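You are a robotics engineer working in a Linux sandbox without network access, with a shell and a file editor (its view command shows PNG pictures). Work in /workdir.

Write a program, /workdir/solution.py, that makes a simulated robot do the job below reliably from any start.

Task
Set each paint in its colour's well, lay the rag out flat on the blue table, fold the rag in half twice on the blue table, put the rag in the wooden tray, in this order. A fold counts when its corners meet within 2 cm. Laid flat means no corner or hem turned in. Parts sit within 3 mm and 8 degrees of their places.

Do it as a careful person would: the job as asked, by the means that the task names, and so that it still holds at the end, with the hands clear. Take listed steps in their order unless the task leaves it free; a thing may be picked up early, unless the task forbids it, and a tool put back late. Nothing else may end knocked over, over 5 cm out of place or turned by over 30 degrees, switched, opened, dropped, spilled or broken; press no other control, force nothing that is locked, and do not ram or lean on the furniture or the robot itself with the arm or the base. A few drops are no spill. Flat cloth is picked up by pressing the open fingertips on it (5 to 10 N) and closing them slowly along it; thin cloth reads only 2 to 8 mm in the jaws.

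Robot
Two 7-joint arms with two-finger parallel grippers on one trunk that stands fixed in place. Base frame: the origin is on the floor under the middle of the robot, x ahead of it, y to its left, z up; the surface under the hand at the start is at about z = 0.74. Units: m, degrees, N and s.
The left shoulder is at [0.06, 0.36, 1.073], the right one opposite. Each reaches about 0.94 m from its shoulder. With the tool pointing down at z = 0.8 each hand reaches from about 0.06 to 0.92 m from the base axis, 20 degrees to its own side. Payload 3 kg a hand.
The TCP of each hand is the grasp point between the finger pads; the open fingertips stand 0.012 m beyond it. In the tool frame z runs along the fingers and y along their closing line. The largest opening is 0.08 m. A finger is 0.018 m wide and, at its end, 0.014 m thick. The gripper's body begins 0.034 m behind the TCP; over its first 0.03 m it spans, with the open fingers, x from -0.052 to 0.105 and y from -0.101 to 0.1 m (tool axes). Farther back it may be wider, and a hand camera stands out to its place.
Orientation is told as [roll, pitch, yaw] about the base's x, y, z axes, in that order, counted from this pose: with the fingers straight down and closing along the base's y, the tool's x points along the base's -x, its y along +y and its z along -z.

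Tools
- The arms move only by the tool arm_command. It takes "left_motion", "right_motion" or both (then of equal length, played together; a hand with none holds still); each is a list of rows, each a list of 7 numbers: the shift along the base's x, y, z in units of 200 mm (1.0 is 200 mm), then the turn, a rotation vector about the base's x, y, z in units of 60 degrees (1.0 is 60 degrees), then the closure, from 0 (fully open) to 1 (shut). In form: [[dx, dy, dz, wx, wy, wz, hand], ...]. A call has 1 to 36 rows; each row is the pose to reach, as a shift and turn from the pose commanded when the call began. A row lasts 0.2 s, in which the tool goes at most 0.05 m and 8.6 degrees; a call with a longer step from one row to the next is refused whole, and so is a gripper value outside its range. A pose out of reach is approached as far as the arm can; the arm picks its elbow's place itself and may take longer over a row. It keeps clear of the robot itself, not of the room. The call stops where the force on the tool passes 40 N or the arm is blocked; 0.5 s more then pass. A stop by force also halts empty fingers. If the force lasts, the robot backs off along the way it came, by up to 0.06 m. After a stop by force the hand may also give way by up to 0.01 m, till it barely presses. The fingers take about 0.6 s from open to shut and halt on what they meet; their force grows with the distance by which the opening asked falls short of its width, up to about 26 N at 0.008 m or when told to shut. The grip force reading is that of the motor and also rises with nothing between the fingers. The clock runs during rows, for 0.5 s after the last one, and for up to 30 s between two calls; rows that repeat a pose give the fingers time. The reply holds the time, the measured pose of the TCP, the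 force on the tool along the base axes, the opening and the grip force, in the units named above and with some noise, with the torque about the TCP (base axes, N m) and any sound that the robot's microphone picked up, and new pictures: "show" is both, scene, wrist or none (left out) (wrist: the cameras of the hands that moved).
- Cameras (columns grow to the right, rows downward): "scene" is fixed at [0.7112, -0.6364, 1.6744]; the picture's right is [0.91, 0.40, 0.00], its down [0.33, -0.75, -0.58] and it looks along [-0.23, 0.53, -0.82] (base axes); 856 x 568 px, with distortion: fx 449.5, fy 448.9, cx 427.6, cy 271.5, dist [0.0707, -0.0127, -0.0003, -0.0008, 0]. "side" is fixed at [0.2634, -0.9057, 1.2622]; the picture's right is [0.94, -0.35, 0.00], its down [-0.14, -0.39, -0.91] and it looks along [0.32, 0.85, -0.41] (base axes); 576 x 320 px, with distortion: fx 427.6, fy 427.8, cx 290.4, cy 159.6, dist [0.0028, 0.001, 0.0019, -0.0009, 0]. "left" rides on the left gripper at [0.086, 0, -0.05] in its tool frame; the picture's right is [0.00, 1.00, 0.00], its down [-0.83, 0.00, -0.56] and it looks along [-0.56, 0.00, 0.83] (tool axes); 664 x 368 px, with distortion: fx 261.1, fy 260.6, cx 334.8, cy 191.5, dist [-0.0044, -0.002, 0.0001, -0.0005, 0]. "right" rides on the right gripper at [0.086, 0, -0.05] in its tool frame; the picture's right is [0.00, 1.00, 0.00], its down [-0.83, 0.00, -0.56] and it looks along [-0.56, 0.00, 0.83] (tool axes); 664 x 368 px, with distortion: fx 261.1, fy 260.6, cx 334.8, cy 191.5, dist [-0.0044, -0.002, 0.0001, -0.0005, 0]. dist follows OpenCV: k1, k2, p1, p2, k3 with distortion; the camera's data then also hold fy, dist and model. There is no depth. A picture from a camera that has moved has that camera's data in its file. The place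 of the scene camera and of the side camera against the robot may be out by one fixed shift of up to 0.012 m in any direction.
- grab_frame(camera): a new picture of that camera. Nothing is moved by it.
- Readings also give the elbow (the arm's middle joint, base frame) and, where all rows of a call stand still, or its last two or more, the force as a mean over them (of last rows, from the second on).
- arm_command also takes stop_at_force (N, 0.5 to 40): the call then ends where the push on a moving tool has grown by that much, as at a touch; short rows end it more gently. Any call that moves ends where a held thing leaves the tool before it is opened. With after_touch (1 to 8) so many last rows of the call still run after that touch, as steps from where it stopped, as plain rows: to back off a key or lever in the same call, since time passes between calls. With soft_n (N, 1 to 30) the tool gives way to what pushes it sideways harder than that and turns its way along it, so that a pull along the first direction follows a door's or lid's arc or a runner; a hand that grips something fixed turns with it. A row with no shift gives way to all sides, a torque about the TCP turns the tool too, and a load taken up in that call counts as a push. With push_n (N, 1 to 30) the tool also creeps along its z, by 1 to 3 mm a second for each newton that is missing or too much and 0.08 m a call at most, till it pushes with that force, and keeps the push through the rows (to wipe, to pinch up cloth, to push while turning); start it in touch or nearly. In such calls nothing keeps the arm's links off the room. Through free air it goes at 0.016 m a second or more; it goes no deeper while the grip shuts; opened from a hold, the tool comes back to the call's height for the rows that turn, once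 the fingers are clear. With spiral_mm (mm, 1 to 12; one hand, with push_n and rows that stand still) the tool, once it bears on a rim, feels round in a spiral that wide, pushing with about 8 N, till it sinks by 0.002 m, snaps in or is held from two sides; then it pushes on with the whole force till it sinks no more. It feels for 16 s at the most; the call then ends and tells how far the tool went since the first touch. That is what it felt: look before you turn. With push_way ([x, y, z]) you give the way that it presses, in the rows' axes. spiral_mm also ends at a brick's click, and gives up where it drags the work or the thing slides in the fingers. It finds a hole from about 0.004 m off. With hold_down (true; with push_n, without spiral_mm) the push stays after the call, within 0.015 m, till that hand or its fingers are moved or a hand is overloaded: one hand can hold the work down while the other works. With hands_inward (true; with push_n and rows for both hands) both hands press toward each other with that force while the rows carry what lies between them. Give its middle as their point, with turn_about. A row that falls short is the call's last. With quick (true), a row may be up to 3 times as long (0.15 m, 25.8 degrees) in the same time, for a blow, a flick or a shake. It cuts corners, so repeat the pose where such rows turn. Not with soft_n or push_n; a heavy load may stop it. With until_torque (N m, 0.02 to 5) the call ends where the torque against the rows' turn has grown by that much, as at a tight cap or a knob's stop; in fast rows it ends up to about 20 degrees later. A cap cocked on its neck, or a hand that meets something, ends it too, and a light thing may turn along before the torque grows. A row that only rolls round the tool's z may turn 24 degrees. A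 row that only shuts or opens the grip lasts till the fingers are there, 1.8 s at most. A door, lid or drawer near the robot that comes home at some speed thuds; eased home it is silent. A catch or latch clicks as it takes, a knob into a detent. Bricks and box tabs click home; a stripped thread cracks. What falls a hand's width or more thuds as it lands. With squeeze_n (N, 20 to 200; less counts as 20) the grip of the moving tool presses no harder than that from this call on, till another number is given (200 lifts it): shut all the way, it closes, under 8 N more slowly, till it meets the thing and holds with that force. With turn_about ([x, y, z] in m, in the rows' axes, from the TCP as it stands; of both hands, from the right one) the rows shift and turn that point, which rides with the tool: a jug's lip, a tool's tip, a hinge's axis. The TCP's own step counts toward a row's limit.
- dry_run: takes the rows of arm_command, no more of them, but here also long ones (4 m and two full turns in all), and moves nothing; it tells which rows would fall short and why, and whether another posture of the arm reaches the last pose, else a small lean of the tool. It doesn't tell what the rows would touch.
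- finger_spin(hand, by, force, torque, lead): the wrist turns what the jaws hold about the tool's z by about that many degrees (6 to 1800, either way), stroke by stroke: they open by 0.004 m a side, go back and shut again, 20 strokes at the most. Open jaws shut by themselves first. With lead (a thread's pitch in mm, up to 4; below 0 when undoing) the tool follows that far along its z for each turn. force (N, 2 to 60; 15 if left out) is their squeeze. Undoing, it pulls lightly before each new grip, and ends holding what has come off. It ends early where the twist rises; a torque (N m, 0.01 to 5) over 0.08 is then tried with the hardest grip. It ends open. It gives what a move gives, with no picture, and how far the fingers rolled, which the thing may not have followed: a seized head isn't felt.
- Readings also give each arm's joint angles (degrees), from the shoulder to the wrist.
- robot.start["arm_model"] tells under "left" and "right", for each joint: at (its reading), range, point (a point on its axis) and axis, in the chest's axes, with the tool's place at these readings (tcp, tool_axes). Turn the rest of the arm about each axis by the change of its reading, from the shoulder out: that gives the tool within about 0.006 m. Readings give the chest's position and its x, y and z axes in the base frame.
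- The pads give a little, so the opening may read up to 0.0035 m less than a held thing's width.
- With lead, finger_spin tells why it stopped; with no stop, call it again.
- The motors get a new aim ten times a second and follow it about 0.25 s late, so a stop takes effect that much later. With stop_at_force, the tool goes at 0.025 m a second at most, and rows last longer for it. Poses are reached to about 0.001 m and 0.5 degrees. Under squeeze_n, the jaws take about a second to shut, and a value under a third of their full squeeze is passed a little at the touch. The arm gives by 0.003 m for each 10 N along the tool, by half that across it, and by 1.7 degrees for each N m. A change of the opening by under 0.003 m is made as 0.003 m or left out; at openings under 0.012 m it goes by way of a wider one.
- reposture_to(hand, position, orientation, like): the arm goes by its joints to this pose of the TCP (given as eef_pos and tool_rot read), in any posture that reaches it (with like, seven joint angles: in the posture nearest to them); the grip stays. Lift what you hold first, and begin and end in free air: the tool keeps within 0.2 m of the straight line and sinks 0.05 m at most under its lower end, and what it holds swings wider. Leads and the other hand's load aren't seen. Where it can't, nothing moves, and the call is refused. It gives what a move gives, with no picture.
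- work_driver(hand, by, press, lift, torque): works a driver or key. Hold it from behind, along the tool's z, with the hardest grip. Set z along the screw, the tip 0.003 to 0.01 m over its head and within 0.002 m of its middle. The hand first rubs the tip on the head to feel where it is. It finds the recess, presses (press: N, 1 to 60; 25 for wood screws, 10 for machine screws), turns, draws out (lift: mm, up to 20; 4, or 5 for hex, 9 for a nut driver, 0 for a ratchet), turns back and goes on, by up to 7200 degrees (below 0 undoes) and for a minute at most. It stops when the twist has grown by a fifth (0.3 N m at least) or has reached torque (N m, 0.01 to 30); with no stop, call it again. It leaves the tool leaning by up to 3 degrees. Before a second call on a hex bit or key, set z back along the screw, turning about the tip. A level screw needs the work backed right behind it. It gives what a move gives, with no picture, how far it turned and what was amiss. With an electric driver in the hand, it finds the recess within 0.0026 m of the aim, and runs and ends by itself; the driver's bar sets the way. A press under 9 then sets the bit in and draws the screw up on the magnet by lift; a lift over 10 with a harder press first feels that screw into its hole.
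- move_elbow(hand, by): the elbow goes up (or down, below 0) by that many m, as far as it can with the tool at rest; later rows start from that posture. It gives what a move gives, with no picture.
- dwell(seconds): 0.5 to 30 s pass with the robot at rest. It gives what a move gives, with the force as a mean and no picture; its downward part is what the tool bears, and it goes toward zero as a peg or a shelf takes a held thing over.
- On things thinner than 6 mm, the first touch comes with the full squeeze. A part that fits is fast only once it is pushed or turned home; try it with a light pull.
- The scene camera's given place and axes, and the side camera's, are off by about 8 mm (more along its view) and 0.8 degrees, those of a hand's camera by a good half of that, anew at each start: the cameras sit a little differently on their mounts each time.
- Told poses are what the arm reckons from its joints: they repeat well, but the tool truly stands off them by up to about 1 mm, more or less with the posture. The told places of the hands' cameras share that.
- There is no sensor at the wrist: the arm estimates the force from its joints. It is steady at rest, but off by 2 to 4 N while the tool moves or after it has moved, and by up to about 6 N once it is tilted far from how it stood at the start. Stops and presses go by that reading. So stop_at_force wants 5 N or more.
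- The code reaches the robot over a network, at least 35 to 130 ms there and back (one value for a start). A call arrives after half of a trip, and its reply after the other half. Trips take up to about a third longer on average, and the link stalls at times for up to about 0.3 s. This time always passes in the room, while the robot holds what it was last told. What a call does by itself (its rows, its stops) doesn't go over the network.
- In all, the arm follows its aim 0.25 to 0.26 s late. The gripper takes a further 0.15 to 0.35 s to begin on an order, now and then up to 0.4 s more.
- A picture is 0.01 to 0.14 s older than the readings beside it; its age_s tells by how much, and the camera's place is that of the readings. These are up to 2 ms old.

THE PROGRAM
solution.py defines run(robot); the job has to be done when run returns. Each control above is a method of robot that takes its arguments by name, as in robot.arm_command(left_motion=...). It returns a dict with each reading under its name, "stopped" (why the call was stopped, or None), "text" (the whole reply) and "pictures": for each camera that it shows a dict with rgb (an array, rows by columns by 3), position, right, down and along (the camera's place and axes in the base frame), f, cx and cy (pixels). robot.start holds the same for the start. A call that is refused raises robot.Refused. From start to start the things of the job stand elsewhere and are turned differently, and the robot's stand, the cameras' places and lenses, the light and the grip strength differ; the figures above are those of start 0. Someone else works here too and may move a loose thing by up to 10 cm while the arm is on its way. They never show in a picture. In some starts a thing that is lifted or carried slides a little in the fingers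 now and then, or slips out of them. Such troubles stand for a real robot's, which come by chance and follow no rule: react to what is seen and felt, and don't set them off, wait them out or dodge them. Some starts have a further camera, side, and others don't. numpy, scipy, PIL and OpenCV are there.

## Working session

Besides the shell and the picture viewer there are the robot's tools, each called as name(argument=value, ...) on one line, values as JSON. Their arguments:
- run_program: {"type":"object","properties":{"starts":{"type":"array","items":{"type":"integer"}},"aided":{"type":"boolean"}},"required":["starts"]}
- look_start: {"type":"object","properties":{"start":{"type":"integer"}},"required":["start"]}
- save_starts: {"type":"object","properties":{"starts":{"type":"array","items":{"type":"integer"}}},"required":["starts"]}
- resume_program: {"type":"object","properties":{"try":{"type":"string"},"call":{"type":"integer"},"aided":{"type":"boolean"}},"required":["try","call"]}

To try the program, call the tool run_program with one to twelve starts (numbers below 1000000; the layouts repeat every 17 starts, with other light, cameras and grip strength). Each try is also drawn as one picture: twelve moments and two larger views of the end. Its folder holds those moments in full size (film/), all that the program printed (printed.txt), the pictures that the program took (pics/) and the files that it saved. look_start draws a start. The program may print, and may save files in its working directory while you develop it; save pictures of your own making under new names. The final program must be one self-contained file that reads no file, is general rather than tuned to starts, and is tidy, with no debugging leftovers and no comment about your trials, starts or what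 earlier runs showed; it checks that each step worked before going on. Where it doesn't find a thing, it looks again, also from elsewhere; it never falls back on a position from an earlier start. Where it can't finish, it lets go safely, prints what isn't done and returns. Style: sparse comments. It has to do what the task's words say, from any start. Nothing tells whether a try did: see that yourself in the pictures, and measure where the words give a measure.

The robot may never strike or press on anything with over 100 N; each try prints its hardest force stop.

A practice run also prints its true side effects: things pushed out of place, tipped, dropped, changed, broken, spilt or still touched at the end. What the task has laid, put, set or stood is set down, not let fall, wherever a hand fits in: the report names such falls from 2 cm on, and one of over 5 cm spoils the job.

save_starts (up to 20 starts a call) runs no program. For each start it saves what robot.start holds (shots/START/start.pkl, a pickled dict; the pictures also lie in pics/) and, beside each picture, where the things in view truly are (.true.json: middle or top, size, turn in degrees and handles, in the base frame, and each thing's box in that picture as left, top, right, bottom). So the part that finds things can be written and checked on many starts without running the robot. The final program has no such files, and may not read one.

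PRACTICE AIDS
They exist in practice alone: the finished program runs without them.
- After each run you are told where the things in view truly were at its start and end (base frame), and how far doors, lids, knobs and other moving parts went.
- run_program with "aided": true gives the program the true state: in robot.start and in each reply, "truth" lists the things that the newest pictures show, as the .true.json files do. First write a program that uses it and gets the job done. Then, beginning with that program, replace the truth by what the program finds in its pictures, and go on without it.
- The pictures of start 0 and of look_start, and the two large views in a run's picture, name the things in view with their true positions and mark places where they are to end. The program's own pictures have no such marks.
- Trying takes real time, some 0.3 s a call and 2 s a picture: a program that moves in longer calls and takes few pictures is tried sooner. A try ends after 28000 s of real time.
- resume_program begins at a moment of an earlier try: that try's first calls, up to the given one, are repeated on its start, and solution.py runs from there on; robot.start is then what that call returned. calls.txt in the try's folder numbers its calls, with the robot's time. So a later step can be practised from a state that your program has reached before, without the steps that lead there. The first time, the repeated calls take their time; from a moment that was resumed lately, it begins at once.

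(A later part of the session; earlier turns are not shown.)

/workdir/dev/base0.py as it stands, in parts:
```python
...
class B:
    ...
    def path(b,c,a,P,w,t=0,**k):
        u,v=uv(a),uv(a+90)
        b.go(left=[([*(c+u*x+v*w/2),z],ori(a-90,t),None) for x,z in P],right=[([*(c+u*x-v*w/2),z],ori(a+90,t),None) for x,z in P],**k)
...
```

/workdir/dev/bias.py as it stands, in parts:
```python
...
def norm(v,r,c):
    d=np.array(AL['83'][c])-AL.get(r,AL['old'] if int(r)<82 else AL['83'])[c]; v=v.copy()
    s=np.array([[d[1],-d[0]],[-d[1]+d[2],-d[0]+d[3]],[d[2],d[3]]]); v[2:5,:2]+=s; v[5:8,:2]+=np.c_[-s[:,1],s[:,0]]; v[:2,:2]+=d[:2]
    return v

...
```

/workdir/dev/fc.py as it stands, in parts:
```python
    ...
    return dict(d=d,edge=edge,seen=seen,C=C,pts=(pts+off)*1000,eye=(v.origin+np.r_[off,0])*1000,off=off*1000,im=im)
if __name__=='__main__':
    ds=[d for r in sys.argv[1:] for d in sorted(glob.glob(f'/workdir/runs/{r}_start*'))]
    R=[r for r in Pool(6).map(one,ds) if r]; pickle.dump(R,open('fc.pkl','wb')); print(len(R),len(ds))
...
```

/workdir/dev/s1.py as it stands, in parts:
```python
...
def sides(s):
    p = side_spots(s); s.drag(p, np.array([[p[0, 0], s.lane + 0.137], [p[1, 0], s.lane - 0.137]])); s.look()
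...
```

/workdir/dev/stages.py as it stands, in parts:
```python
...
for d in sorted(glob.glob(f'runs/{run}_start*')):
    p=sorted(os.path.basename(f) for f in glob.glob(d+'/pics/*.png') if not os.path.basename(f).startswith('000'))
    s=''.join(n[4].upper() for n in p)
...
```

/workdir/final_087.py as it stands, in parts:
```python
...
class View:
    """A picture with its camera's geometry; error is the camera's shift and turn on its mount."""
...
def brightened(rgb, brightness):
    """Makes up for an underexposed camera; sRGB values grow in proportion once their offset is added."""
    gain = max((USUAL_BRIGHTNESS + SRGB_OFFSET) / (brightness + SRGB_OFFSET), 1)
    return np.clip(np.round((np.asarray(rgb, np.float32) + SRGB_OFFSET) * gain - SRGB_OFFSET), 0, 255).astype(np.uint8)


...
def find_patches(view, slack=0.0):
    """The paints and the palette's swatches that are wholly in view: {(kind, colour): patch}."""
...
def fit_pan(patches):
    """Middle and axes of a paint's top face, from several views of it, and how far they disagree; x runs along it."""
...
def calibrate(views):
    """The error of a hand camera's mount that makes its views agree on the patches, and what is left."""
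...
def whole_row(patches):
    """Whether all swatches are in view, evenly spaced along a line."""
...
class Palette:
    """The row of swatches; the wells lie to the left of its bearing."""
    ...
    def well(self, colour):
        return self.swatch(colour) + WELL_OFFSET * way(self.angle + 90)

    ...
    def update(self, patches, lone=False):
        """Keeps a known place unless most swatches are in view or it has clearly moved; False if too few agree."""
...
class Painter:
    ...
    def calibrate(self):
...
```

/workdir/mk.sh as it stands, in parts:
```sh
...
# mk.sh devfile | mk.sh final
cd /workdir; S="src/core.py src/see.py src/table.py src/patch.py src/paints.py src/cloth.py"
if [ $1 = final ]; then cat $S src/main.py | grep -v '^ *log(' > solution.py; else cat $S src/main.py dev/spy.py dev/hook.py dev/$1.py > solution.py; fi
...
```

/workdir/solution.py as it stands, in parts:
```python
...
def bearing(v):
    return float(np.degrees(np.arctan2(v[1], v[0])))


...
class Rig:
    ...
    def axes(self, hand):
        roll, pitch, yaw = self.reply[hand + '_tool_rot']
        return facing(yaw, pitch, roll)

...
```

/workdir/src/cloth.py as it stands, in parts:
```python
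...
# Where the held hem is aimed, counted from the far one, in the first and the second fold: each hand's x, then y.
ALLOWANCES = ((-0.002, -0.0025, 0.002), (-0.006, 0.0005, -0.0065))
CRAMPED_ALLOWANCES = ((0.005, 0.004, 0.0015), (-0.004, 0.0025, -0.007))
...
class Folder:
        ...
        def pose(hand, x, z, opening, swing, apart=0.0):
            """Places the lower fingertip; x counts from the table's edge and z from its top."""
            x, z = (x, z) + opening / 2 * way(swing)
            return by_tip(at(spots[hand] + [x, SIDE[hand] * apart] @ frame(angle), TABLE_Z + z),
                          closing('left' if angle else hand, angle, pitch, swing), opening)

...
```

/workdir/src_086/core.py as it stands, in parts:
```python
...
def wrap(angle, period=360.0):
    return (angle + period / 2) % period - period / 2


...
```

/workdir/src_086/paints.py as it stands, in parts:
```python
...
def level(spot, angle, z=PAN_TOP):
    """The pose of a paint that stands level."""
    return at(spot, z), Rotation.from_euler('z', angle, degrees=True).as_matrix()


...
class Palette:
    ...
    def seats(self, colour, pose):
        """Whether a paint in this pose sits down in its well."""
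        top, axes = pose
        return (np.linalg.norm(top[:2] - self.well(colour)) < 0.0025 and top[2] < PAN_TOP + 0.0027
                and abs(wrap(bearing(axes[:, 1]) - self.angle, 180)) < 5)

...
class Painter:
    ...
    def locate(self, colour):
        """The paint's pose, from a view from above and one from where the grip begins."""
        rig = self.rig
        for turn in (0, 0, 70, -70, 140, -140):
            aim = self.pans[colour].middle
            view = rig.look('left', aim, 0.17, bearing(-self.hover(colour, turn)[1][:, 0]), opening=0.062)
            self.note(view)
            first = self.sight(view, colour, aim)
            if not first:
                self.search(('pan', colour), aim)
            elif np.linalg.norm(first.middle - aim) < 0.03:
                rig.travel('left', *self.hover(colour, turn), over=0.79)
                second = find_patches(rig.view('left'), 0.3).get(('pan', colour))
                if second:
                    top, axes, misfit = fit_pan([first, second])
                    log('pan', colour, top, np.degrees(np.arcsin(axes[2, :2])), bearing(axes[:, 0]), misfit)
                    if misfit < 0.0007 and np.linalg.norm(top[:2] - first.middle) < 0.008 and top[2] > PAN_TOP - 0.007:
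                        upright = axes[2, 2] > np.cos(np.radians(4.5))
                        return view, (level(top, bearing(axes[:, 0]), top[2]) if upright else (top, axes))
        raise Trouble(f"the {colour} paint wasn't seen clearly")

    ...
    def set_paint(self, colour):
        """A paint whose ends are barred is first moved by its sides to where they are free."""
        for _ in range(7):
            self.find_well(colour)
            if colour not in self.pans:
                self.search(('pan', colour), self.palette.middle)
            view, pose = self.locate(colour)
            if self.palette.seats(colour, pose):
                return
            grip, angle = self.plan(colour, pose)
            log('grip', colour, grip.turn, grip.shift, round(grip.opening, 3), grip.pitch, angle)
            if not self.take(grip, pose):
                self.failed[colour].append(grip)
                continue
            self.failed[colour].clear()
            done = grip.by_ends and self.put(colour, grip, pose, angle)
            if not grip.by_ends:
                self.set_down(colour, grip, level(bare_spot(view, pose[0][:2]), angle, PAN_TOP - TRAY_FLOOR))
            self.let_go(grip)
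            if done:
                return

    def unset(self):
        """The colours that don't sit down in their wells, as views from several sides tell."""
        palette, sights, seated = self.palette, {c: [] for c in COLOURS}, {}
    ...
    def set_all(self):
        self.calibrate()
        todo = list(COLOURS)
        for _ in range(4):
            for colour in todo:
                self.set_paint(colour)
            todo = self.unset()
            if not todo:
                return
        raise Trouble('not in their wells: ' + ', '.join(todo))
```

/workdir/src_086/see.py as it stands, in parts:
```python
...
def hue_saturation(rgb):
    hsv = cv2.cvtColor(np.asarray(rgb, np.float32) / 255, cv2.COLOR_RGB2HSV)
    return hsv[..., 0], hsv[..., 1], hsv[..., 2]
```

View /workdir/dev/a.png

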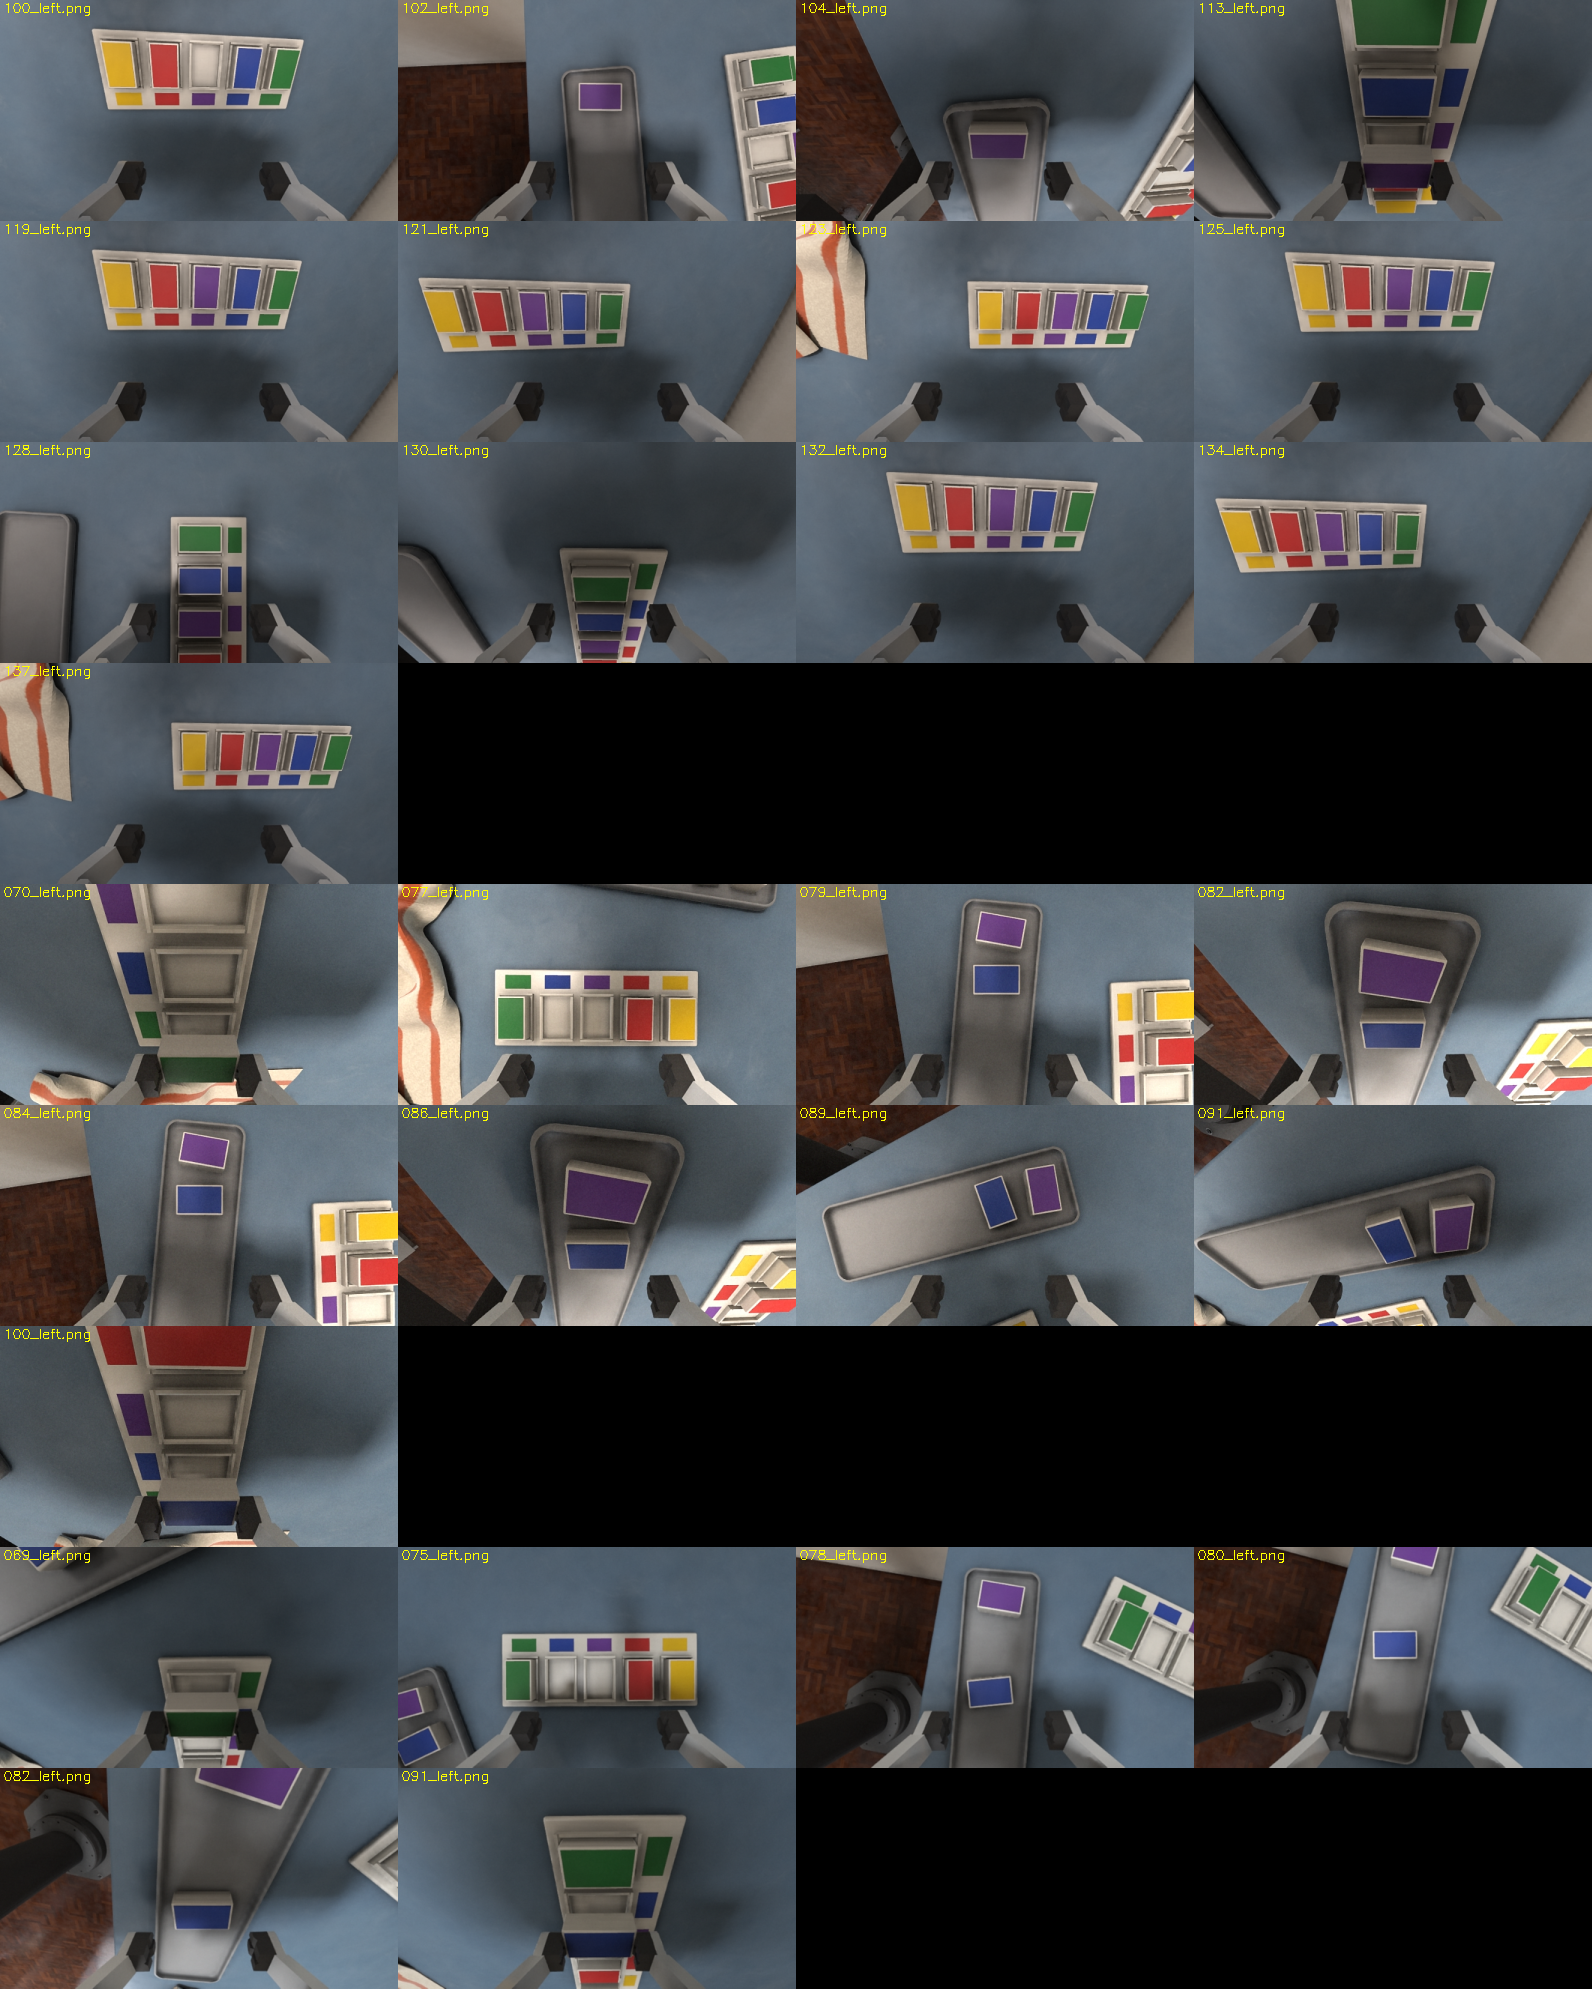

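```bash
cd /workdir && sed -n 1,150p src/paints.py; cat src/patch.py src/see.py
```

```text
WELL_OFFSET = 0.0386
PAN_SIZE = np.array([0.044, 0.028])
TRAY_FLOOR = 0.004
PAN_CARRY_Z = 0.787
LOWEST_TIP = 0.7512
HAND_CORNERS = np.array([(x, y, -0.034) for x in (-0.052, 0.105) for y in (-0.101, 0.101)])
FINGER_END = make_grid(np.array([0, 0.007]), (0.009, 0.007), 0.002).reshape(-1, 2)
SEARCH_SPOTS = np.array([[0.57, 0.45], [0.70, 0.60], [0.45, 0.35], [0.70, 0.20], [0.45, 0.70], [0.57, 0.0]])


def easy_yaw(hand, spot, angle):
    """Of the two yaws along a line, the one that leaves the wrist more room."""
    return free_yaw(hand, spot) + wrap(angle - free_yaw(hand, spot), 180)


def level(spot, angle, z=PAN_TOP):
    """The pose of a paint that stands level."""
    return at(spot, z), Rotation.from_euler('z', angle, degrees=True).as_matrix()


def bare_spot(view, near):
    """The nearest spot of the table with room round it."""
    plan = Plan(view, TABLE_Z)
    room = cv2.distanceTransform(plan.table.astype(np.uint8), cv2.DIST_L2, 3) * CELL
    distance, reach = (np.linalg.norm(plan.grid - spot, axis=-1) for spot in (near, SHOULDER['left'][:2]))
    cost = distance + 20 * (np.maximum(0.048 - room, 0) + np.maximum(np.abs(reach - 0.53) - 0.2, 0))
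    return plan.grid.reshape(-1, 2)[cost.argmin()]


def swatch_spots(patches):
    return {c: patches['swatch', c].middle for c in COLOURS if ('swatch', c) in patches}


def whole_row(patches):
    """Whether all swatches are in view, evenly spaced along a line."""
    spots = np.array(list(swatch_spots(patches).values()))
    if len(spots) < len(COLOURS):
        return False
    along, across = frame(rectangle(spots)[1]) @ spots.T
    return max(np.ptp(np.diff(np.sort(along))), np.ptp(across)) < 0.003


class Palette:
    """The row of swatches; the wells lie to the left of its bearing."""

    def __init__(self, view, patches):
        spots = np.array(list(swatch_spots(patches).values()))
        self.middle, self.angle = rectangle(spots)[:2]
        white = [view.plan(make_grid(self.middle + side * 0.04 * way(self.angle + 90), (0.1, 0.024), 0.002, self.angle),
                           TABLE_Z)[0].min(-1).mean() for side in (1, -1)]
        self.angle += 180 * (white[1] > white[0])
        self.along = dict(zip(COLOURS, (spots - self.middle) @ way(self.angle)))

    def swatch(self, colour):
        return self.middle + self.along[colour] * way(self.angle)

    def well(self, colour):
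        return self.swatch(colour) + WELL_OFFSET * way(self.angle + 90)

    def border(self):
        return self.middle + [(0.116, 0.073), (0.116, -0.019), (-0.116, -0.019), (-0.116, 0.073)] @ frame(self.angle)

    def seats(self, colour, pose):
        """Whether a paint in this pose sits down in its well."""
        top, axes = pose
        return (np.linalg.norm(top[:2] - self.well(colour)) < 0.0025 and top[2] < PAN_TOP + 0.0027
                and abs(wrap(bearing(axes[:, 1]) - self.angle, 180)) < 5)

    def confirmed(self, patches):
        return any(np.linalg.norm(spot - self.swatch(c)) < 0.003 for c, spot in swatch_spots(patches).items())

    def update(self, patches, lone=False):
        """Keeps a known place unless most swatches are in view or it has clearly moved; False if too few agree."""
        spots = swatch_spots(patches)
        if len(spots) < 4 and self.confirmed(patches):
            return True
        seen = list({c for a, b in itertools.combinations(spots, 2) for c in (a, b)
                     if abs(np.linalg.norm(spots[a] - spots[b]) - abs(self.along[a] - self.along[b])) < 0.002})
        if seen:
            along = np.array([self.along[c] for c in seen])
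            self.angle = bearing((along - along.mean()) @ [spots[c] for c in seen])
        elif lone and len(spots) == 1:
            seen = list(spots)
            self.angle += wrap(patches['swatch', seen[0]].angle - self.angle, 180)
        else:
            return False
        self.middle = np.mean([spots[c] - self.along[c] * way(self.angle) for c in seen], 0)
        return True


class Grip:
    """A hold on a paint, by its ends or by its sides; shift moves it off the middle of those faces."""

    def __init__(self, pose, turn, shift, margin, pitch):
        self.turn, self.shift, self.pitch = turn, shift, pitch
        self.by_ends = turn % 180 != 0
        self.width = PAN_SIZE[0 if self.by_ends else 1]
        self.opening = self.width + margin
        self.height = 0.0057 + 0.00015 * abs(pitch)
        self.kind = self.by_ends, shift * way(turn).sum().round(), margin
        # A fingertip below the grey tray's rim might clamp the tray to the paint.
        self.height += np.clip(LOWEST_TIP - self.fingertips(pose)[:, 2].min(), 0, 0.0033)

    def hand(self, pose):
        """The hand's pose for a pose of the paint."""
        top, axes = pose
        return top + axes @ at(self.shift * way(self.turn), self.height), axes @ facing(self.turn, self.pitch)

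    def possible(self, pose):
        point, axes = self.hand(pose)
        return (stretch('left', point - [0, 0, 0.004], axes) < FULL_STRETCH
                and (point + HAND_CORNERS @ axes.T)[:, 2].min() > PAN_TOP + 0.006)

    def wrist_room(self, pose):
        point, axes = self.hand(pose)
        return yaw_margin('left', point, bearing(-axes[:, 0]))

    def fingertips(self, pose):
        point, axes = self.hand(pose)
        ends = np.vstack([(FINGER_END + [0, self.opening / 2]) * side for side in (1, -1)])
        return point + ends @ axes[:, :2].T + FINGERTIP * axes[:, 2]

    def intrusion(self, pose, others):
        """How far the open fingers come too low, or too near to other paints."""
        tips = self.fingertips(pose)
        room = min([(np.abs((tips[:, :2] - p.middle) @ frame(p.angle).T) - PAN_SIZE / 2).max(1).min() for p in others], default=1)
        return max(0.003 - room, 0) + max(LOWEST_TIP - tips[:, 2].min(), 0)


class Painter:
    """Sets the paints in their wells with the left hand."""

    def __init__(self, rig):
        self.rig = rig
        self.palette = None
        self.pans = {}
        self.failed = {c: [] for c in COLOURS}

    def note(self, view):
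        patches = find_patches(view, 0.05)
        self.pans.update({c: patches['pan', c] for c in COLOURS if ('pan', c) in patches})
        if self.palette:
            self.palette.update(patches)
        return patches

    def calibrate(self):
        rig = self.rig
        for spot in SEARCH_SPOTS:


COLOURS = {'red': (357, 11, 0.46), 'yellow': (53, 16, 0.52), 'green': (130, 38, 0.25),
           'blue': (231, 14, 0.45), 'purple': (274, 25, 0.33)}
PAN_TOP = 0.7585
PATCH = {'pan': (PAN_TOP, 0.0405, 0.0245), 'swatch': (0.7445, 0.0275, 0.0145)}


def rectangle(points):
    """Middle, bearing, length and width of a region given by evenly spread points."""
    spread, axes = np.linalg.eigh(np.cov(points.T))
    width, length = np.sqrt(12 * np.maximum(spread, 1e-12))
    return points.mean(0), bearing(axes[:, 1]), length, width


class Patch:
    """A coloured region as one view shows it on a level plane."""

    def __init__(self, view, share, pixel, z, cell=0.0003):
        grid = make_grid(view.ground(pixel, z), 0.036, cell)
        plan, inside = view.plan(grid, z, share)
        # A paint's thin white border parts it from a swatch behind it only at a high threshold.
        core = main_part(opened((plan > 0.75) & inside, 7))
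        region = (plan > 0.5) & inside & (cv2.dilate(core.astype(np.uint8), np.ones((11, 11), np.uint8)) > 0)
        self.fullness = 0
        if region.sum() > 200:
            self.middle, self.angle, self.length, self.width = rectangle(grid[region])
            self.fullness = region.sum() * cell ** 2 / (self.length * self.width)
            border = grid[region & grown(~region, 3)][::4]
            self.eye, self.rays = view.origin, np.c_[border, np.full(len(border), z)] - view.origin


def find_patches(view, slack=0.0):
    """The paints and the palette's swatches that are wholly in view: {(kind, colour): patch}."""
    rgb = view.rgb.astype(np.float32)
    chroma = rgb - rgb.mean(-1, keepdims=True)
    hue, saturation, value = hue_saturation(cv2.GaussianBlur(rgb, (0, 0), 0.8))
    found, misfit = {}, {}
    for colour, (middle, reach, least) in COLOURS.items():
        mask = (np.abs(wrap(hue - middle)) < reach) & (saturation > least) & (value > 0.12)
        count, labels, stats, centres = cv2.connectedComponentsWithStats(mask.astype(np.uint8))
        for i in range(1, count):
            x, y, w, h, area = stats[i]
            if (area < 25 or min(x, y, rgb.shape[1] - x - w, rgb.shape[0] - y - h) < 2 or area < 0.35 * w * h
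                    or not view.clear[labels == i].all()):
                continue
            tint = np.median(chroma[labels == i], 0)
            share = chroma @ (tint / (tint @ tint))
            share /= np.maximum(cv2.dilate(cv2.medianBlur(share, 3), np.ones((7, 7), np.uint8)), 0.4)
            share *= cv2.dilate((labels == i).astype(np.uint8), np.ones((5, 5), np.uint8))
            for kind, (z, length, width) in PATCH.items():
                patch = Patch(view, share, centres[i], z)
                if patch.fullness > 0.95:
                    off = max(abs(patch.length - length) - slack * length, abs(patch.width - width) - slack * width)
                    if off < misfit.get((kind, colour), 0.002):
                        found[kind, colour], misfit[kind, colour] = patch, off
    return found


def fit_pan(patches):
    """Middle and axes of a paint's top face, from several views of it, and how far they disagree; x runs along it."""
    def misses(pose):
        axes, out = Rotation.from_euler('xyz', pose[3:6]).as_matrix(), []
        for patch, blur in zip(patches, pose[6:]):
            eye, rays = (patch.eye - pose[:3]) @ axes, patch.rays @ axes
            border = eye[:2] - rays[:, :2] * eye[2] / rays[:, 2:]
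            out += [(np.abs(border) - np.array(PATCH['pan'][1:]) / 2).max(1) - blur, [blur * 3]]
        return np.concatenate(out) / 0.0004
    guess = np.r_[patches[0].middle, PAN_TOP, 0, 0, np.radians(patches[0].angle), np.zeros(len(patches))]
    fit = least_squares(misses, guess, x_scale=np.repeat([0.001, 0.03, 0.001], [3, 3, len(patches)]), loss='soft_l1', max_nfev=40)
    return fit.x[:3], Rotation.from_euler('xyz', fit.x[3:6]).as_matrix(), 0.0004 * np.percentile(np.abs(fit.fun), 85)


def calibrate(views):
    """The error of a hand camera's mount that makes its views agree on the patches, and what is left."""
    found, sights = [find_patches(view, 0.15) for view in views], []
    for key in itertools.product(PATCH, COLOURS):
        spots, z = {i: f[key].middle for i, f in enumerate(found) if key in f}, PATCH[key[0]][0]
        near = {i: views[i].pixel(at(s, z)) for i, s in spots.items()
                if 2 * sum(np.linalg.norm(s - other) < 0.03 for other in spots.values()) > len(spots)}
        if len(near) > 1:
            sights.append((z, near))

    def misses(error):
        righted, out = [View(view.picture, error) for view in views], []
        for z, pixels in sights:
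            places = np.array([righted[i].ground(pixel, z) for i, pixel in pixels.items()])
            out += list((places - places.mean(0)).ravel() / 0.0003)
        return np.r_[out, error / np.repeat([0.008, 0.012], 3)]
    fit = least_squares(misses, np.zeros(6), x_scale=0.005, loss='soft_l1')
    fit = least_squares(misses, fit.x, x_scale=0.005, loss='cauchy', f_scale=2)
    return fit.x, 0.0003 * np.percentile(np.abs(fit.fun), 90) if len(fit.fun) > 50 else np.inf


USUAL_BRIGHTNESS = 85
SRGB_OFFSET = 14


class View:
    """A picture with its camera's geometry; error is the camera's shift and turn on its mount."""

    def __init__(self, picture, error=np.zeros(6)):
        self.picture = picture
        self.rgb = np.asarray(picture['rgb'])
        told = np.array([picture['right'], picture['down'], picture['along']], float).T
        told = Rotation.from_matrix(told).as_matrix()
        self.origin = np.array(picture['position'], float) + told @ error[:3]
        self.axes = told @ Rotation.from_rotvec(error[3:]).as_matrix()
        self.focal = np.array([picture['f'], picture.get('fy', picture['f'])])
        self.centre = np.array([picture['cx'], picture['cy']])
        self.dist = np.array(picture.get('dist', np.zeros(5)), float)
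        self.clear = np.ones(self.rgb.shape[:2], np.uint8)

    def distort(self, q):
        k1, k2, p1, p2, k3 = self.dist[:5]
        x, y = q[..., 0], q[..., 1]
        r = np.minimum(x * x + y * y, 4.0)
        return np.stack([x * k + 2 * p1 * x * y + p2 * (r + 2 * x * x),
                         y * k + p1 * (r + 2 * y * y) + 2 * p2 * x * y], -1)

    def pixel(self, points):
        c = (points - self.origin) @ self.axes
        return self.distort(c[..., :2] / np.maximum(c[..., 2:], 1e-4)) * self.focal + self.centre

    def hide(self, points):
        cv2.fillConvexPoly(self.clear, cv2.convexHull(np.round(self.pixel(points)).astype(np.int32)), 0)

    def ray(self, pixels):
        seen = (np.asarray(pixels, float) - self.centre) / self.focal
        q = seen
        for _ in range(6):
            q = q + seen - self.distort(q)
        return np.concatenate([q, np.ones_like(q[..., :1])], -1) @ self.axes.T

    def ground(self, pixels, z):
        ray = self.ray(pixels)
        return (self.origin + ray * (z - self.origin[2]) / np.minimum(ray[..., 2:], -1e-3))[..., :2]

    def plan(self, grid, z, image=None):
        """The picture as seen from above on a level grid, and where the grid is in view."""
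        pixels = self.pixel(np.concatenate([grid, np.full_like(grid[..., :1], z)], -1))
        inside = np.all((pixels >= 0) & (pixels <= np.array(self.rgb.shape[1::-1]) - 1), -1)
        pixels = np.clip(pixels, -10, 5000).astype(np.float32)
        return cv2.remap(self.rgb if image is None else image, pixels, None, cv2.INTER_LINEAR), inside


def make_grid(centre, half, cell, angle=0.0):
    """Points of a square grid; rows run along the angle and columns to its left."""
    a, b = (np.arange(-h, h + cell / 2, cell) for h in np.broadcast_to(half, 2))
    return centre + a[:, None, None] * way(angle) + b[None, :, None] * way(angle + 90)


def brightened(rgb, brightness):
    """Makes up for an underexposed camera; sRGB values grow in proportion once their offset is added."""
    gain = max((USUAL_BRIGHTNESS + SRGB_OFFSET) / (brightness + SRGB_OFFSET), 1)
    return np.clip(np.round((np.asarray(rgb, np.float32) + SRGB_OFFSET) * gain - SRGB_OFFSET), 0, 255).astype(np.uint8)


def hue_saturation(rgb):
    hsv = cv2.cvtColor(np.asarray(rgb, np.float32) / 255, cv2.COLOR_RGB2HSV)
    return hsv[..., 0], hsv[..., 1], hsv[..., 2]
```

```bash
cd /workdir && cat > dev/chk.py <<'E'
import sys,glob,os,cv2,json,numpy as np,importlib.util
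from multiprocessing import Pool
spec=importlib.util.spec_from_file_location('sol','/workdir/final_087.py'); S=importlib.util.module_from_spec(spec); spec.loader.exec_module(S)
def one(d):
    p=sorted(os.path.basename(f) for f in glob.glob(d+'/pics/*.png') if not os.path.basename(f).startswith('000'))
    b=np.median(cv2.imread(d+'/pics/000_left.png'))
    def load(n):
        j=json.load(open(f'{d}/pics/{n[:-4]}.json')); j['rgb']=S.brightened(cv2.imread(f'{d}/pics/{n}')[...,::-1].copy(),b); return j
    i=[n[4] for n in p].index('r')
    views=[S.View(load(n)) for n in p[:5]]
    err,left=S.calibrate(views); pal=None
    for n in p[1:5]:
        v=S.View(load(n),err); pa=S.find_patches(v,0.05)
        if S.whole_row(pa): pal=S.Palette(v,pa)
    out=[]
    groups=[p[i-3:i]]
    if d.endswith('803'): groups.insert(0,['119_left.png','121_left.png','123_left.png'])
    for g in groups:
        pal.update(S.find_patches(S.View(load(g[0]),err),0.05)); s={c:[] for c in S.COLOURS}; o=[]
        for n in g[1:]:
            pa=S.find_patches(S.View(load(n),err),0.05); pal.update(pa)
            for c in S.COLOURS:
                if ('pan',c) in pa: s[c].append(pa['pan',c])
        for c in S.COLOURS:
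            if len(s[c])<2: o.append(c[0]+' -'); continue
            top,ax,m=S.fit_pan(s[c]); o.append('%s %.1f z%+.1f'%(c[0],1000*np.linalg.norm(top[:2]-pal.well(c)),1000*(top[2]-S.PAN_TOP)))
        out.append(d[5:]+' L%d cal %.2f  '%(int(d.split('start')[1])%17,left*1000)+' | '.join(o))
    return '\n'.join(out)
if __name__=='__main__':
    ds=[d for r in sys.argv[1:] for d in sorted(glob.glob(f'runs/{r}_start*'))]
    for l in Pool(4).map(one,ds): print(l)
E
time python dev/chk.py 079 084 087
```

```text
079_start500 L7 cal 0.19  r 0.4 z+0.9 | y 0.9 z+1.0 | g 0.5 z+1.0 | b 0.6 z+0.9 | p 0.6 z+1.0
079_start501 L8 cal 0.16  r 0.3 z+0.1 | y 0.7 z+0.1 | g 0.3 z-0.1 | b 0.3 z-0.1 | p 0.4 z-0.2
079_start502 L9 cal 0.21  r 0.0 z+0.1 | y 0.1 z+0.9 | g 0.3 z+0.2 | b 0.2 z+0.5 | p 0.9 z+0.5
079_start503 L10 cal 0.41  r 0.4 z-0.1 | y 0.4 z-0.2 | g 0.9 z+0.5 | b 0.6 z+0.2 | p 0.7 z+0.2
079_start504 L11 cal 0.24  r 0.2 z+0.5 | y 0.4 z+0.3 | g 0.2 z+1.0 | b 0.4 z+0.7 | p 0.2 z+0.6
079_start505 L12 cal 0.17  r 0.1 z+1.8 | y 0.9 z+1.8 | g 0.6 z+1.9 | b 0.3 z+1.6 | p 0.3 z+1.6
079_start506 L13 cal 0.16  r 0.4 z+0.5 | y 0.3 z+0.6 | g 0.5 z+0.7 | b 0.5 z+0.1 | p 0.7 z+0.8
079_start507 L14 cal 0.47  r 0.8 z-0.7 | y 0.6 z-1.1 | g 0.8 z-0.3 | b 0.8 z-0.4 | p 0.1 z-0.7
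079_start508 L15 cal 0.19  r 1.1 z-0.6 | y 1.4 z-0.4 | g 0.3 z-0.9 | b 0.6 z-0.8 | p 1.0 z-0.6
079_start509 L16 cal 0.24  r 0.5 z+0.9 | y 0.6 z+0.8 | g 0.5 z+0.2 | b 0.5 z+0.4 | p 0.6 z+0.6
079_start510 L0 cal 0.29  r 0.2 z-0.0 | y 0.6 z-0.1 | g 1.0 z+0.3 | b 0.8 z+0.3 | p 0.7 z+0.2
079_start511 L1 cal 0.14  r 0.3 z+0.6 | y 0.5 z+0.7 | g 0.3 z-0.2 | b 0.6 z+0.2 | p 0.5 z+0.6
084_start700 L3 cal 0.30  r 0.5 z+0.8 | y 0.1 z+1.0 | g 0.7 z+0.5 | b 0.5 z+0.5 | p 0.5 z+0.6
084_start701 L4 cal 0.63  r 1.0 z+0.5 | y 0.8 z+0.1 | g 0.9 z+0.1 | b 1.0 z+0.2 | p 0.2 z-0.1
084_start702 L5 cal 0.40  r 0.7 z+0.3 | y 0.9 z-0.1 | g 0.3 z+1.4 | b 0.7 z+1.1 | p 0.2 z+0.6
084_start703 L6 cal 0.21  r 0.4 z+0.3 | y 0.2 z-0.0 | g 0.7 z+0.4 | b 0.3 z+0.3 | p 0.6 z+0.3
084_start704 L7 cal 0.30  r 0.7 z+0.8 | y 0.1 z+0.7 | g 0.4 z+1.0 | b 0.3 z+0.7 | p 0.2 z+0.9
084_start705 L8 cal 0.21  r 0.2 z+0.0 | y 0.7 z+0.3 | g 0.7 z+0.6 | b 0.9 z+0.1 | p 0.7 z-0.5
084_start706 L9 cal 0.10  r 0.1 z+0.7 | y 0.2 z+0.8 | g 0.5 z+0.4 | b 0.5 z+0.3 | p 0.3 z+0.6
084_start707 L10 cal 0.36  r 0.6 z+0.5 | y 0.3 z+0.5 | g 0.7 z+0.8 | b 0.4 z+0.4 | p 0.3 z+0.6
084_start708 L11 cal 0.26  r 0.6 z+0.2 | y 0.4 z-0.2 | g 0.2 z+1.4 | b 0.8 z+1.0 | p 0.5 z+0.6
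084_start709 L12 cal 0.22  r 0.8 z+0.4 | y 0.6 z+0.5 | g 0.2 z-0.7 | b 0.3 z-0.2 | p 0.3 z-0.2
084_start710 L13 cal 0.28  r 0.5 z+0.7 | y 0.5 z+1.1 | g 0.1 z+1.0 | b 0.2 z+0.7 | p 0.5 z+0.9
084_start711 L14 cal 0.27  r 0.6 z-0.1 | y 0.5 z-0.5 | g 0.6 z+0.1 | b 0.6 z-0.0 | p 0.2 z-0.1
087_start800 L1 cal 0.11  r 0.5 z+0.8 | y 0.3 z+1.2 | g 0.6 z+0.3 | b 0.5 z+0.4 | p 0.3 z+0.8
087_start801 L2 cal 0.35  r 0.1 z+0.5 | y 0.7 z+0.4 | g 0.9 z+0.5 | b 1.0 z+0.5 | p 0.5 z+0.4
087_start802 L3 cal 0.45  r 0.2 z+1.0 | y 0.7 z+1.3 | g 0.6 z+0.2 | b 0.6 z+0.4 | p 0.9 z+0.6
087_start803 L4 cal 0.34  r 0.2 z+2.1 | y 0.6 z+1.8 | g 2.1 z+2.8 | b 0.8 z+2.4 | p 0.4 z+2.2
087_start803 L4 cal 0.34  r 0.9 z-0.2 | y 0.9 z-0.1 | g 0.2 z+0.7 | b 1.0 z+0.1 | p 0.8 z-0.0
087_start804 L5 cal 0.56  r 0.5 z-0.9 | y 0.8 z-1.2 | g 0.5 z-0.2 | b 0.4 z-0.6 | p 0.6 z-0.6
087_start805 L6 cal 0.30  r 0.5 z+1.1 | y 0.4 z+1.4 | g 0.5 z+0.2 | b 0.8 z+0.6 | p 0.5 z+0.8
087_start806 L7 cal 0.23  r 0.8 z-0.1 | y 1.0 z-0.5 | g 0.7 z+0.7 | b 0.3 z+0.4 | p 0.7 z+0.2
087_start807 L8 cal 0.18  r 0.5 z+0.7 | y 0.7 z+0.9 | g 0.7 z+0.1 | b 0.2 z+0.3 | p 0.7 z+0.5
087_start808 L9 cal 0.20  r 0.4 z+1.3 | y 0.5 z+0.8 | g 0.7 z+0.8 | b 0.4 z+0.8 | p 0.5 z+0.8
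087_start809 L10 cal 0.27  r 0.5 z+0.3 | y 0.9 z+0.6 | g 0.5 z+0.5 | b 0.3 z+0.6 | p 0.5 z+0.5
087_start810 L11 cal 0.20  r 0.3 z-0.6 | y 0.4 z-1.2 | g 0.9 z+0.5 | b 0.5 z+0.0 | p 0.4 z-0.3
087_start811 L12 cal 0.22  r 0.3 z+0.3 | y 0.4 z+0.6 | g 0.5 z-0.4 | b 0.7 z-0.3 | p 0.7 z+0.1
real	0m39.938s
user	1m17.713s
sys	0m1.148s
```

```bash
cd /workdir && cat > dev/chk2.py <<'E'
from chk import *
def go(d,pairs,c):
    p=sorted(os.path.basename(f) for f in glob.glob(d+'/pics/*.png') if not os.path.basename(f).startswith('000'))
    b=np.median(cv2.imread(d+'/pics/000_left.png'))
    def load(n):
        j=json.load(open(f'{d}/pics/{n[:-4]}.json')); j['rgb']=S.brightened(cv2.imread(f'{d}/pics/{n}')[...,::-1].copy(),b); return j
    err,left=S.calibrate([S.View(load(n)) for n in p[:5]])
    for a in pairs:
        ps=[S.find_patches(S.View(load('%03d_left.png'%n),err),0.3).get(('pan',c)) for n in a]
        print(d,a,[None if q is None else np.round([q.length*1000,q.width*1000,q.fullness],2) for q in ps])
        if all(ps):
            top,ax,m=S.fit_pan(ps); print('   top',np.round(top,4),'tilt',np.degrees(np.arccos(ax[2,2])).round(1),'misfit',round(m*1000,2),'off',np.linalg.norm(top[:2]-ps[0].middle).round(4))
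go('runs/087_start808',[(79,82),(84,86),(89,91)],'blue')
go('runs/087_start803',[(128,130)],'green')
E
cd dev && sed -i "s#^def go#os.chdir('/workdir')\ndef go#" chk2.py && python chk2.py
```

```text
runs/087_start808 (79, 82) [array([40.01, 24.14,  1.  ]), None]
runs/087_start808 (84, 86) [array([40.06, 24.25,  1.  ]), None]
runs/087_start808 (89, 91) [array([40.06, 24.13,  1.  ]), array([40.13, 24.17,  1.  ])]
   top [0.5045 0.5321 0.7586] tilt 0.5 misfit 0.16 off 0.0001
runs/087_start803 (128, 130) [array([40.66, 24.52,  1.  ]), array([40.88, 25.1 ,  1.  ])]
   top [0.7035 0.7083 0.7593] tilt 0.7 misfit 0.24 off 0.0002
```

```bash
cd /workdir && python - <<'E'
import sys; sys.path.insert(0,'dev')
from chk import *
d='runs/087_start808'
b=np.median(cv2.imread(d+'/pics/000_left.png')); print(b)
for n in ('082','086','091'):
    j=json.load(open(f'{d}/pics/{n}_left.json')); rgb=S.brightened(cv2.imread(f'{d}/pics/{n}_left.png')[...,::-1].copy(),b)
    h,s,v=S.hue_saturation(cv2.GaussianBlur(rgb.astype(np.float32),(0,0),0.8))
    m=(np.abs(S.wrap(h-231))<14)&(s>0.35)
    m=cv2.erode(m.astype(np.uint8),np.ones((5,5),np.uint8))>0
    print(n,m.sum(),np.percentile(h[m],[1,50,99]).round(),np.percentile(s[m],[1,10,50,99]).round(2))
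    m=(np.abs(S.wrap(h-231))<14)&(s>0.45)
    c,l,st,ce=cv2.connectedComponentsWithStats(m.astype(np.uint8)); print(st[st[:,4]>25])
E
```

```text
108.0
082 2994 [228. 231. 233.] [0.4  0.42 0.47 0.55]
[[     0      0    664    368 242262]
 [   282    234     99     37   2080]]
086 3018 [228. 230. 233.] [0.41 0.44 0.49 0.56]
[[     0      0    664    368 241756]
 [   283    234     98     37   2563]]
091 2684 [226. 228. 230.] [0.55 0.57 0.6  0.64]
[[     0      0    664    368 241139]
 [   291    192     75     70   3106]
 [   210    362     28      6    107]]
```

```bash
cd /workdir && python - <<'E'
p='src/paints.py'; s=open(p).read()
old='''        """A paint whose ends are barred is first moved by its sides to where they are free."""
        for _ in range(7):
'''
new='''        """True if the paint already sat level in its well. One whose ends are barred is first moved by its sides."""
        for tries in range(7):
'''
assert old in s; s=s.replace(old,new)
old='''            if self.palette.seats(colour, pose):
                return
'''
new='''            if self.palette.seats(colour, pose) and pose[1][2, 2] > UPRIGHT:
                return tries == 0
'''
assert old in s; s=s.replace(old,new)
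old='''            if done:
                return

'''
new='''            if done:
                break
        return False

'''
assert old in s; s=s.replace(old,new)
old='''                        upright = axes[2, 2] > np.cos(np.radians(4.5))
                        return view, (level(top, bearing(axes[:, 0]), top[2]) if upright else (top, axes))
'''
new='''                        return view, (level(top, bearing(axes[:, 0]), top[2]) if axes[2, 2] > UPRIGHT else (top, axes))
'''
assert old in s; s=s.replace(old,new)
s=s.replace("LOWEST_TIP = 0.7512\n","LOWEST_TIP = 0.7512\nUPRIGHT = np.cos(np.radians(4.5))\n")
old='''            for colour in todo:
                self.set_paint(colour)
            todo = self.unset()
'''
new='''            untouched = [self.set_paint(colour) for colour in todo]
            todo = [] if all(untouched) else self.unset()
'''
assert old in s; s=s.replace(old,new)
open(p,'w').write(s)
p='src/cloth.py'; s=open(p).read()
s=s.replace("(-0.006, 0.0005, -0.0065))","(-0.0095, 0.0005, -0.006))")
open(p,'w').write(s)
E
./mk.sh final; diff final_087.py solution.py; python dev/fake.py | tail -3; cat dev/fake.py | head -60
```

```text
551a552
> UPRIGHT = np.cos(np.radians(4.5))
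789,790c790
<                         upright = axes[2, 2] > np.cos(np.radians(4.5))
<                         return view, (level(top, bearing(axes[:, 0]), top[2]) if upright else (top, axes))
---
>                         return view, (level(top, bearing(axes[:, 0]), top[2]) if axes[2, 2] > UPRIGHT else (top, axes))
855,856c855,856
<         """A paint whose ends are barred is first moved by its sides to where they are free."""
<         for _ in range(7):
---
>         """True if the paint already sat level in its well. One whose ends are barred is first moved by its sides."""
>         for tries in range(7):
861,862c861,862
<             if self.palette.seats(colour, pose):
<                 return
---
>             if self.palette.seats(colour, pose) and pose[1][2, 2] > UPRIGHT:
>                 return tries == 0
873c873,874
<                 return
---
>                 break
>         return False
896,898c897,898
<             for colour in todo:
<                 self.set_paint(colour)
<             todo = self.unset()
---
>             untouched = [self.set_paint(colour) for colour in todo]
>             todo = [] if all(untouched) else self.unset()
912c912
< ALLOWANCES = ((-0.002, -0.0025, 0.002), (-0.006, 0.0005, -0.0065))
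---
> ALLOWANCES = ((-0.002, -0.0025, 0.002), (-0.0095, 0.0005, -0.006))
Done
298 calls
"""runs solution.run against a crude fake robot with a painted scene, to catch plain errors"""
import sys, os, json, pickle, numpy as np, runpy, tempfile, cv2
from scipy.spatial.transform import Rotation as R
start=pickle.load(open('/workdir/shots/0/start.pkl','rb')); os.chdir(tempfile.mkdtemp(suffix='_start0')); G=runpy.run_path('/workdir/solution.py'); G=G['run'].__globals__
W=dict(rag=((0.56,0.15),(0.3,0.22),0),tray=((0.55,-0.08),-62))
def render(p):
    v=G['View'](dict(p,rgb=np.zeros((368,664,3),np.uint8))); px=np.stack(np.meshgrid(np.arange(664),np.arange(368)),-1); q=v.ground(px,0.741); im=np.zeros((368,664,3),np.uint8); im[:]=(50,25,20)
    im[(q[...,0]>0.345)&(q[...,1]>-0.51)]=(90,115,135); t=np.abs((v.ground(px,0.77)-W['tray'][0])@G['frame'](W['tray'][1]).T).max(-1); im[t<0.12]=(190,155,110)
    c,s,a=W['rag']; r=(q-c)@G['frame'](a).T; m=(np.abs(r)<np.array(s)/2).all(-1); im[m]=(190,185,170); im[m&(r[...,1]%0.045<0.009)]=(190,100,68); return im
class Robot:
    class Refused(Exception): pass
    def __init__(s): s.start=dict(start); s.st=dict(start); s.n=0
    def rep(s): s.n+=1; return dict(s.st, stopped=None, text='')
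    def arm_command(s,**k):
        for h in ('left','right'):
            if h+'_motion' in k:
                m=np.array(k[h+'_motion']); assert len(m)<=36; d=np.diff(np.r_[np.zeros((1,7)),m],axis=0); json.dumps(k)
                assert np.linalg.norm(d[:,:3],axis=1).max()*0.2<=0.0501,(s.n,d)
                s.st[h+'_eef_pos']=list(np.array(s.st[h+'_eef_pos'])+m[-1,:3]*0.2)
                s.st[h+'_tool_rot']=list((R.from_rotvec(m[-1,3:6]*60,degrees=True)*R.from_euler('xyz',s.st[h+'_tool_rot'],degrees=True)).as_euler('xyz',degrees=True))
                s.st[h+'_finger_gap']=max(0.003,0.08*(1-m[-1,6]))
        return s.rep()
    def grab_frame(s,camera):
        if camera=='scene': return s.rep()
        r,p,y=s.st[camera+'_tool_rot']; A=G['facing'](y,p,r); P=dict(start['pictures'][camera],position=s.st[camera+'_eef_pos']+A@G['CAMERA_MOUNT'],right=A@[0,1,0],down=A@[-.829,0,-.559],along=A@[-.559,0,.829]); P['rgb']=render(P)
        return dict(s.rep(),pictures={camera:P})
    def move_elbow(s,**k): return s.rep()
    def dry_run(s,**k): json.dumps(k); return dict(text='every row is in reach')
    def reposture_to(s,hand,position,orientation,like=None): s.st[hand+'_eef_pos']=position; s.st[hand+'_tool_rot']=orientation; return s.rep()
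    def dwell(s,**k): return s.rep()
def calibrate(s):
    s.palette=object.__new__(G['Palette']); s.palette.middle=np.array([0.6,0.55]); s.palette.angle=30
G['Painter'].calibrate=calibrate; G['Painter'].set_all=calibrate
def after(cls,name,fn):
    f=getattr(G[cls],name)
    def g(s,*a,**k): r=f(s,*a,**k); fn(s,*a[:fn.__code__.co_argcount-1]); return r
    setattr(G[cls],name,g)
after('Tray','hand_pose',lambda s,m,a,rise=0: rise==0.001 and W.update(tray=(m,a),rag=(m,(.16,.16),a) if W.get('in') else W['rag']))
after('Folder','shake_out',lambda s:W.update(rag=((0.58,0),(.316,.316),0)))
after('Folder','drag_hem',lambda s,x,i:W.update(rag=((x+.158,0),(.316,.316),0)))
after('Folder','turn_over',lambda s,t,a,p,w:W.update(rag=((0.56,0),(.16,.316 if p==0 else .16),0)))
def push(s,a,b,axes,op,turn=0,hand=0):
    c,z,an=W['rag']; W['rag']=(b+(np.array(c)-a)@G['frame'](turn),z,an+turn)
after('Folder','push',push); after('Folder','lay_in_tray',lambda s,*a:W.update({'rag':(W['tray'][0],(.16,.16),0),'in':1}))
r=Robot(); G['run'](r); print(r.n,'calls'); os.system("test -f log.txt && grep -E '^(N|SEE|TRAY|TROUBLE|  File|[A-Za-z]*Error)' log.txt; rm -rf "+os.getcwd())
```

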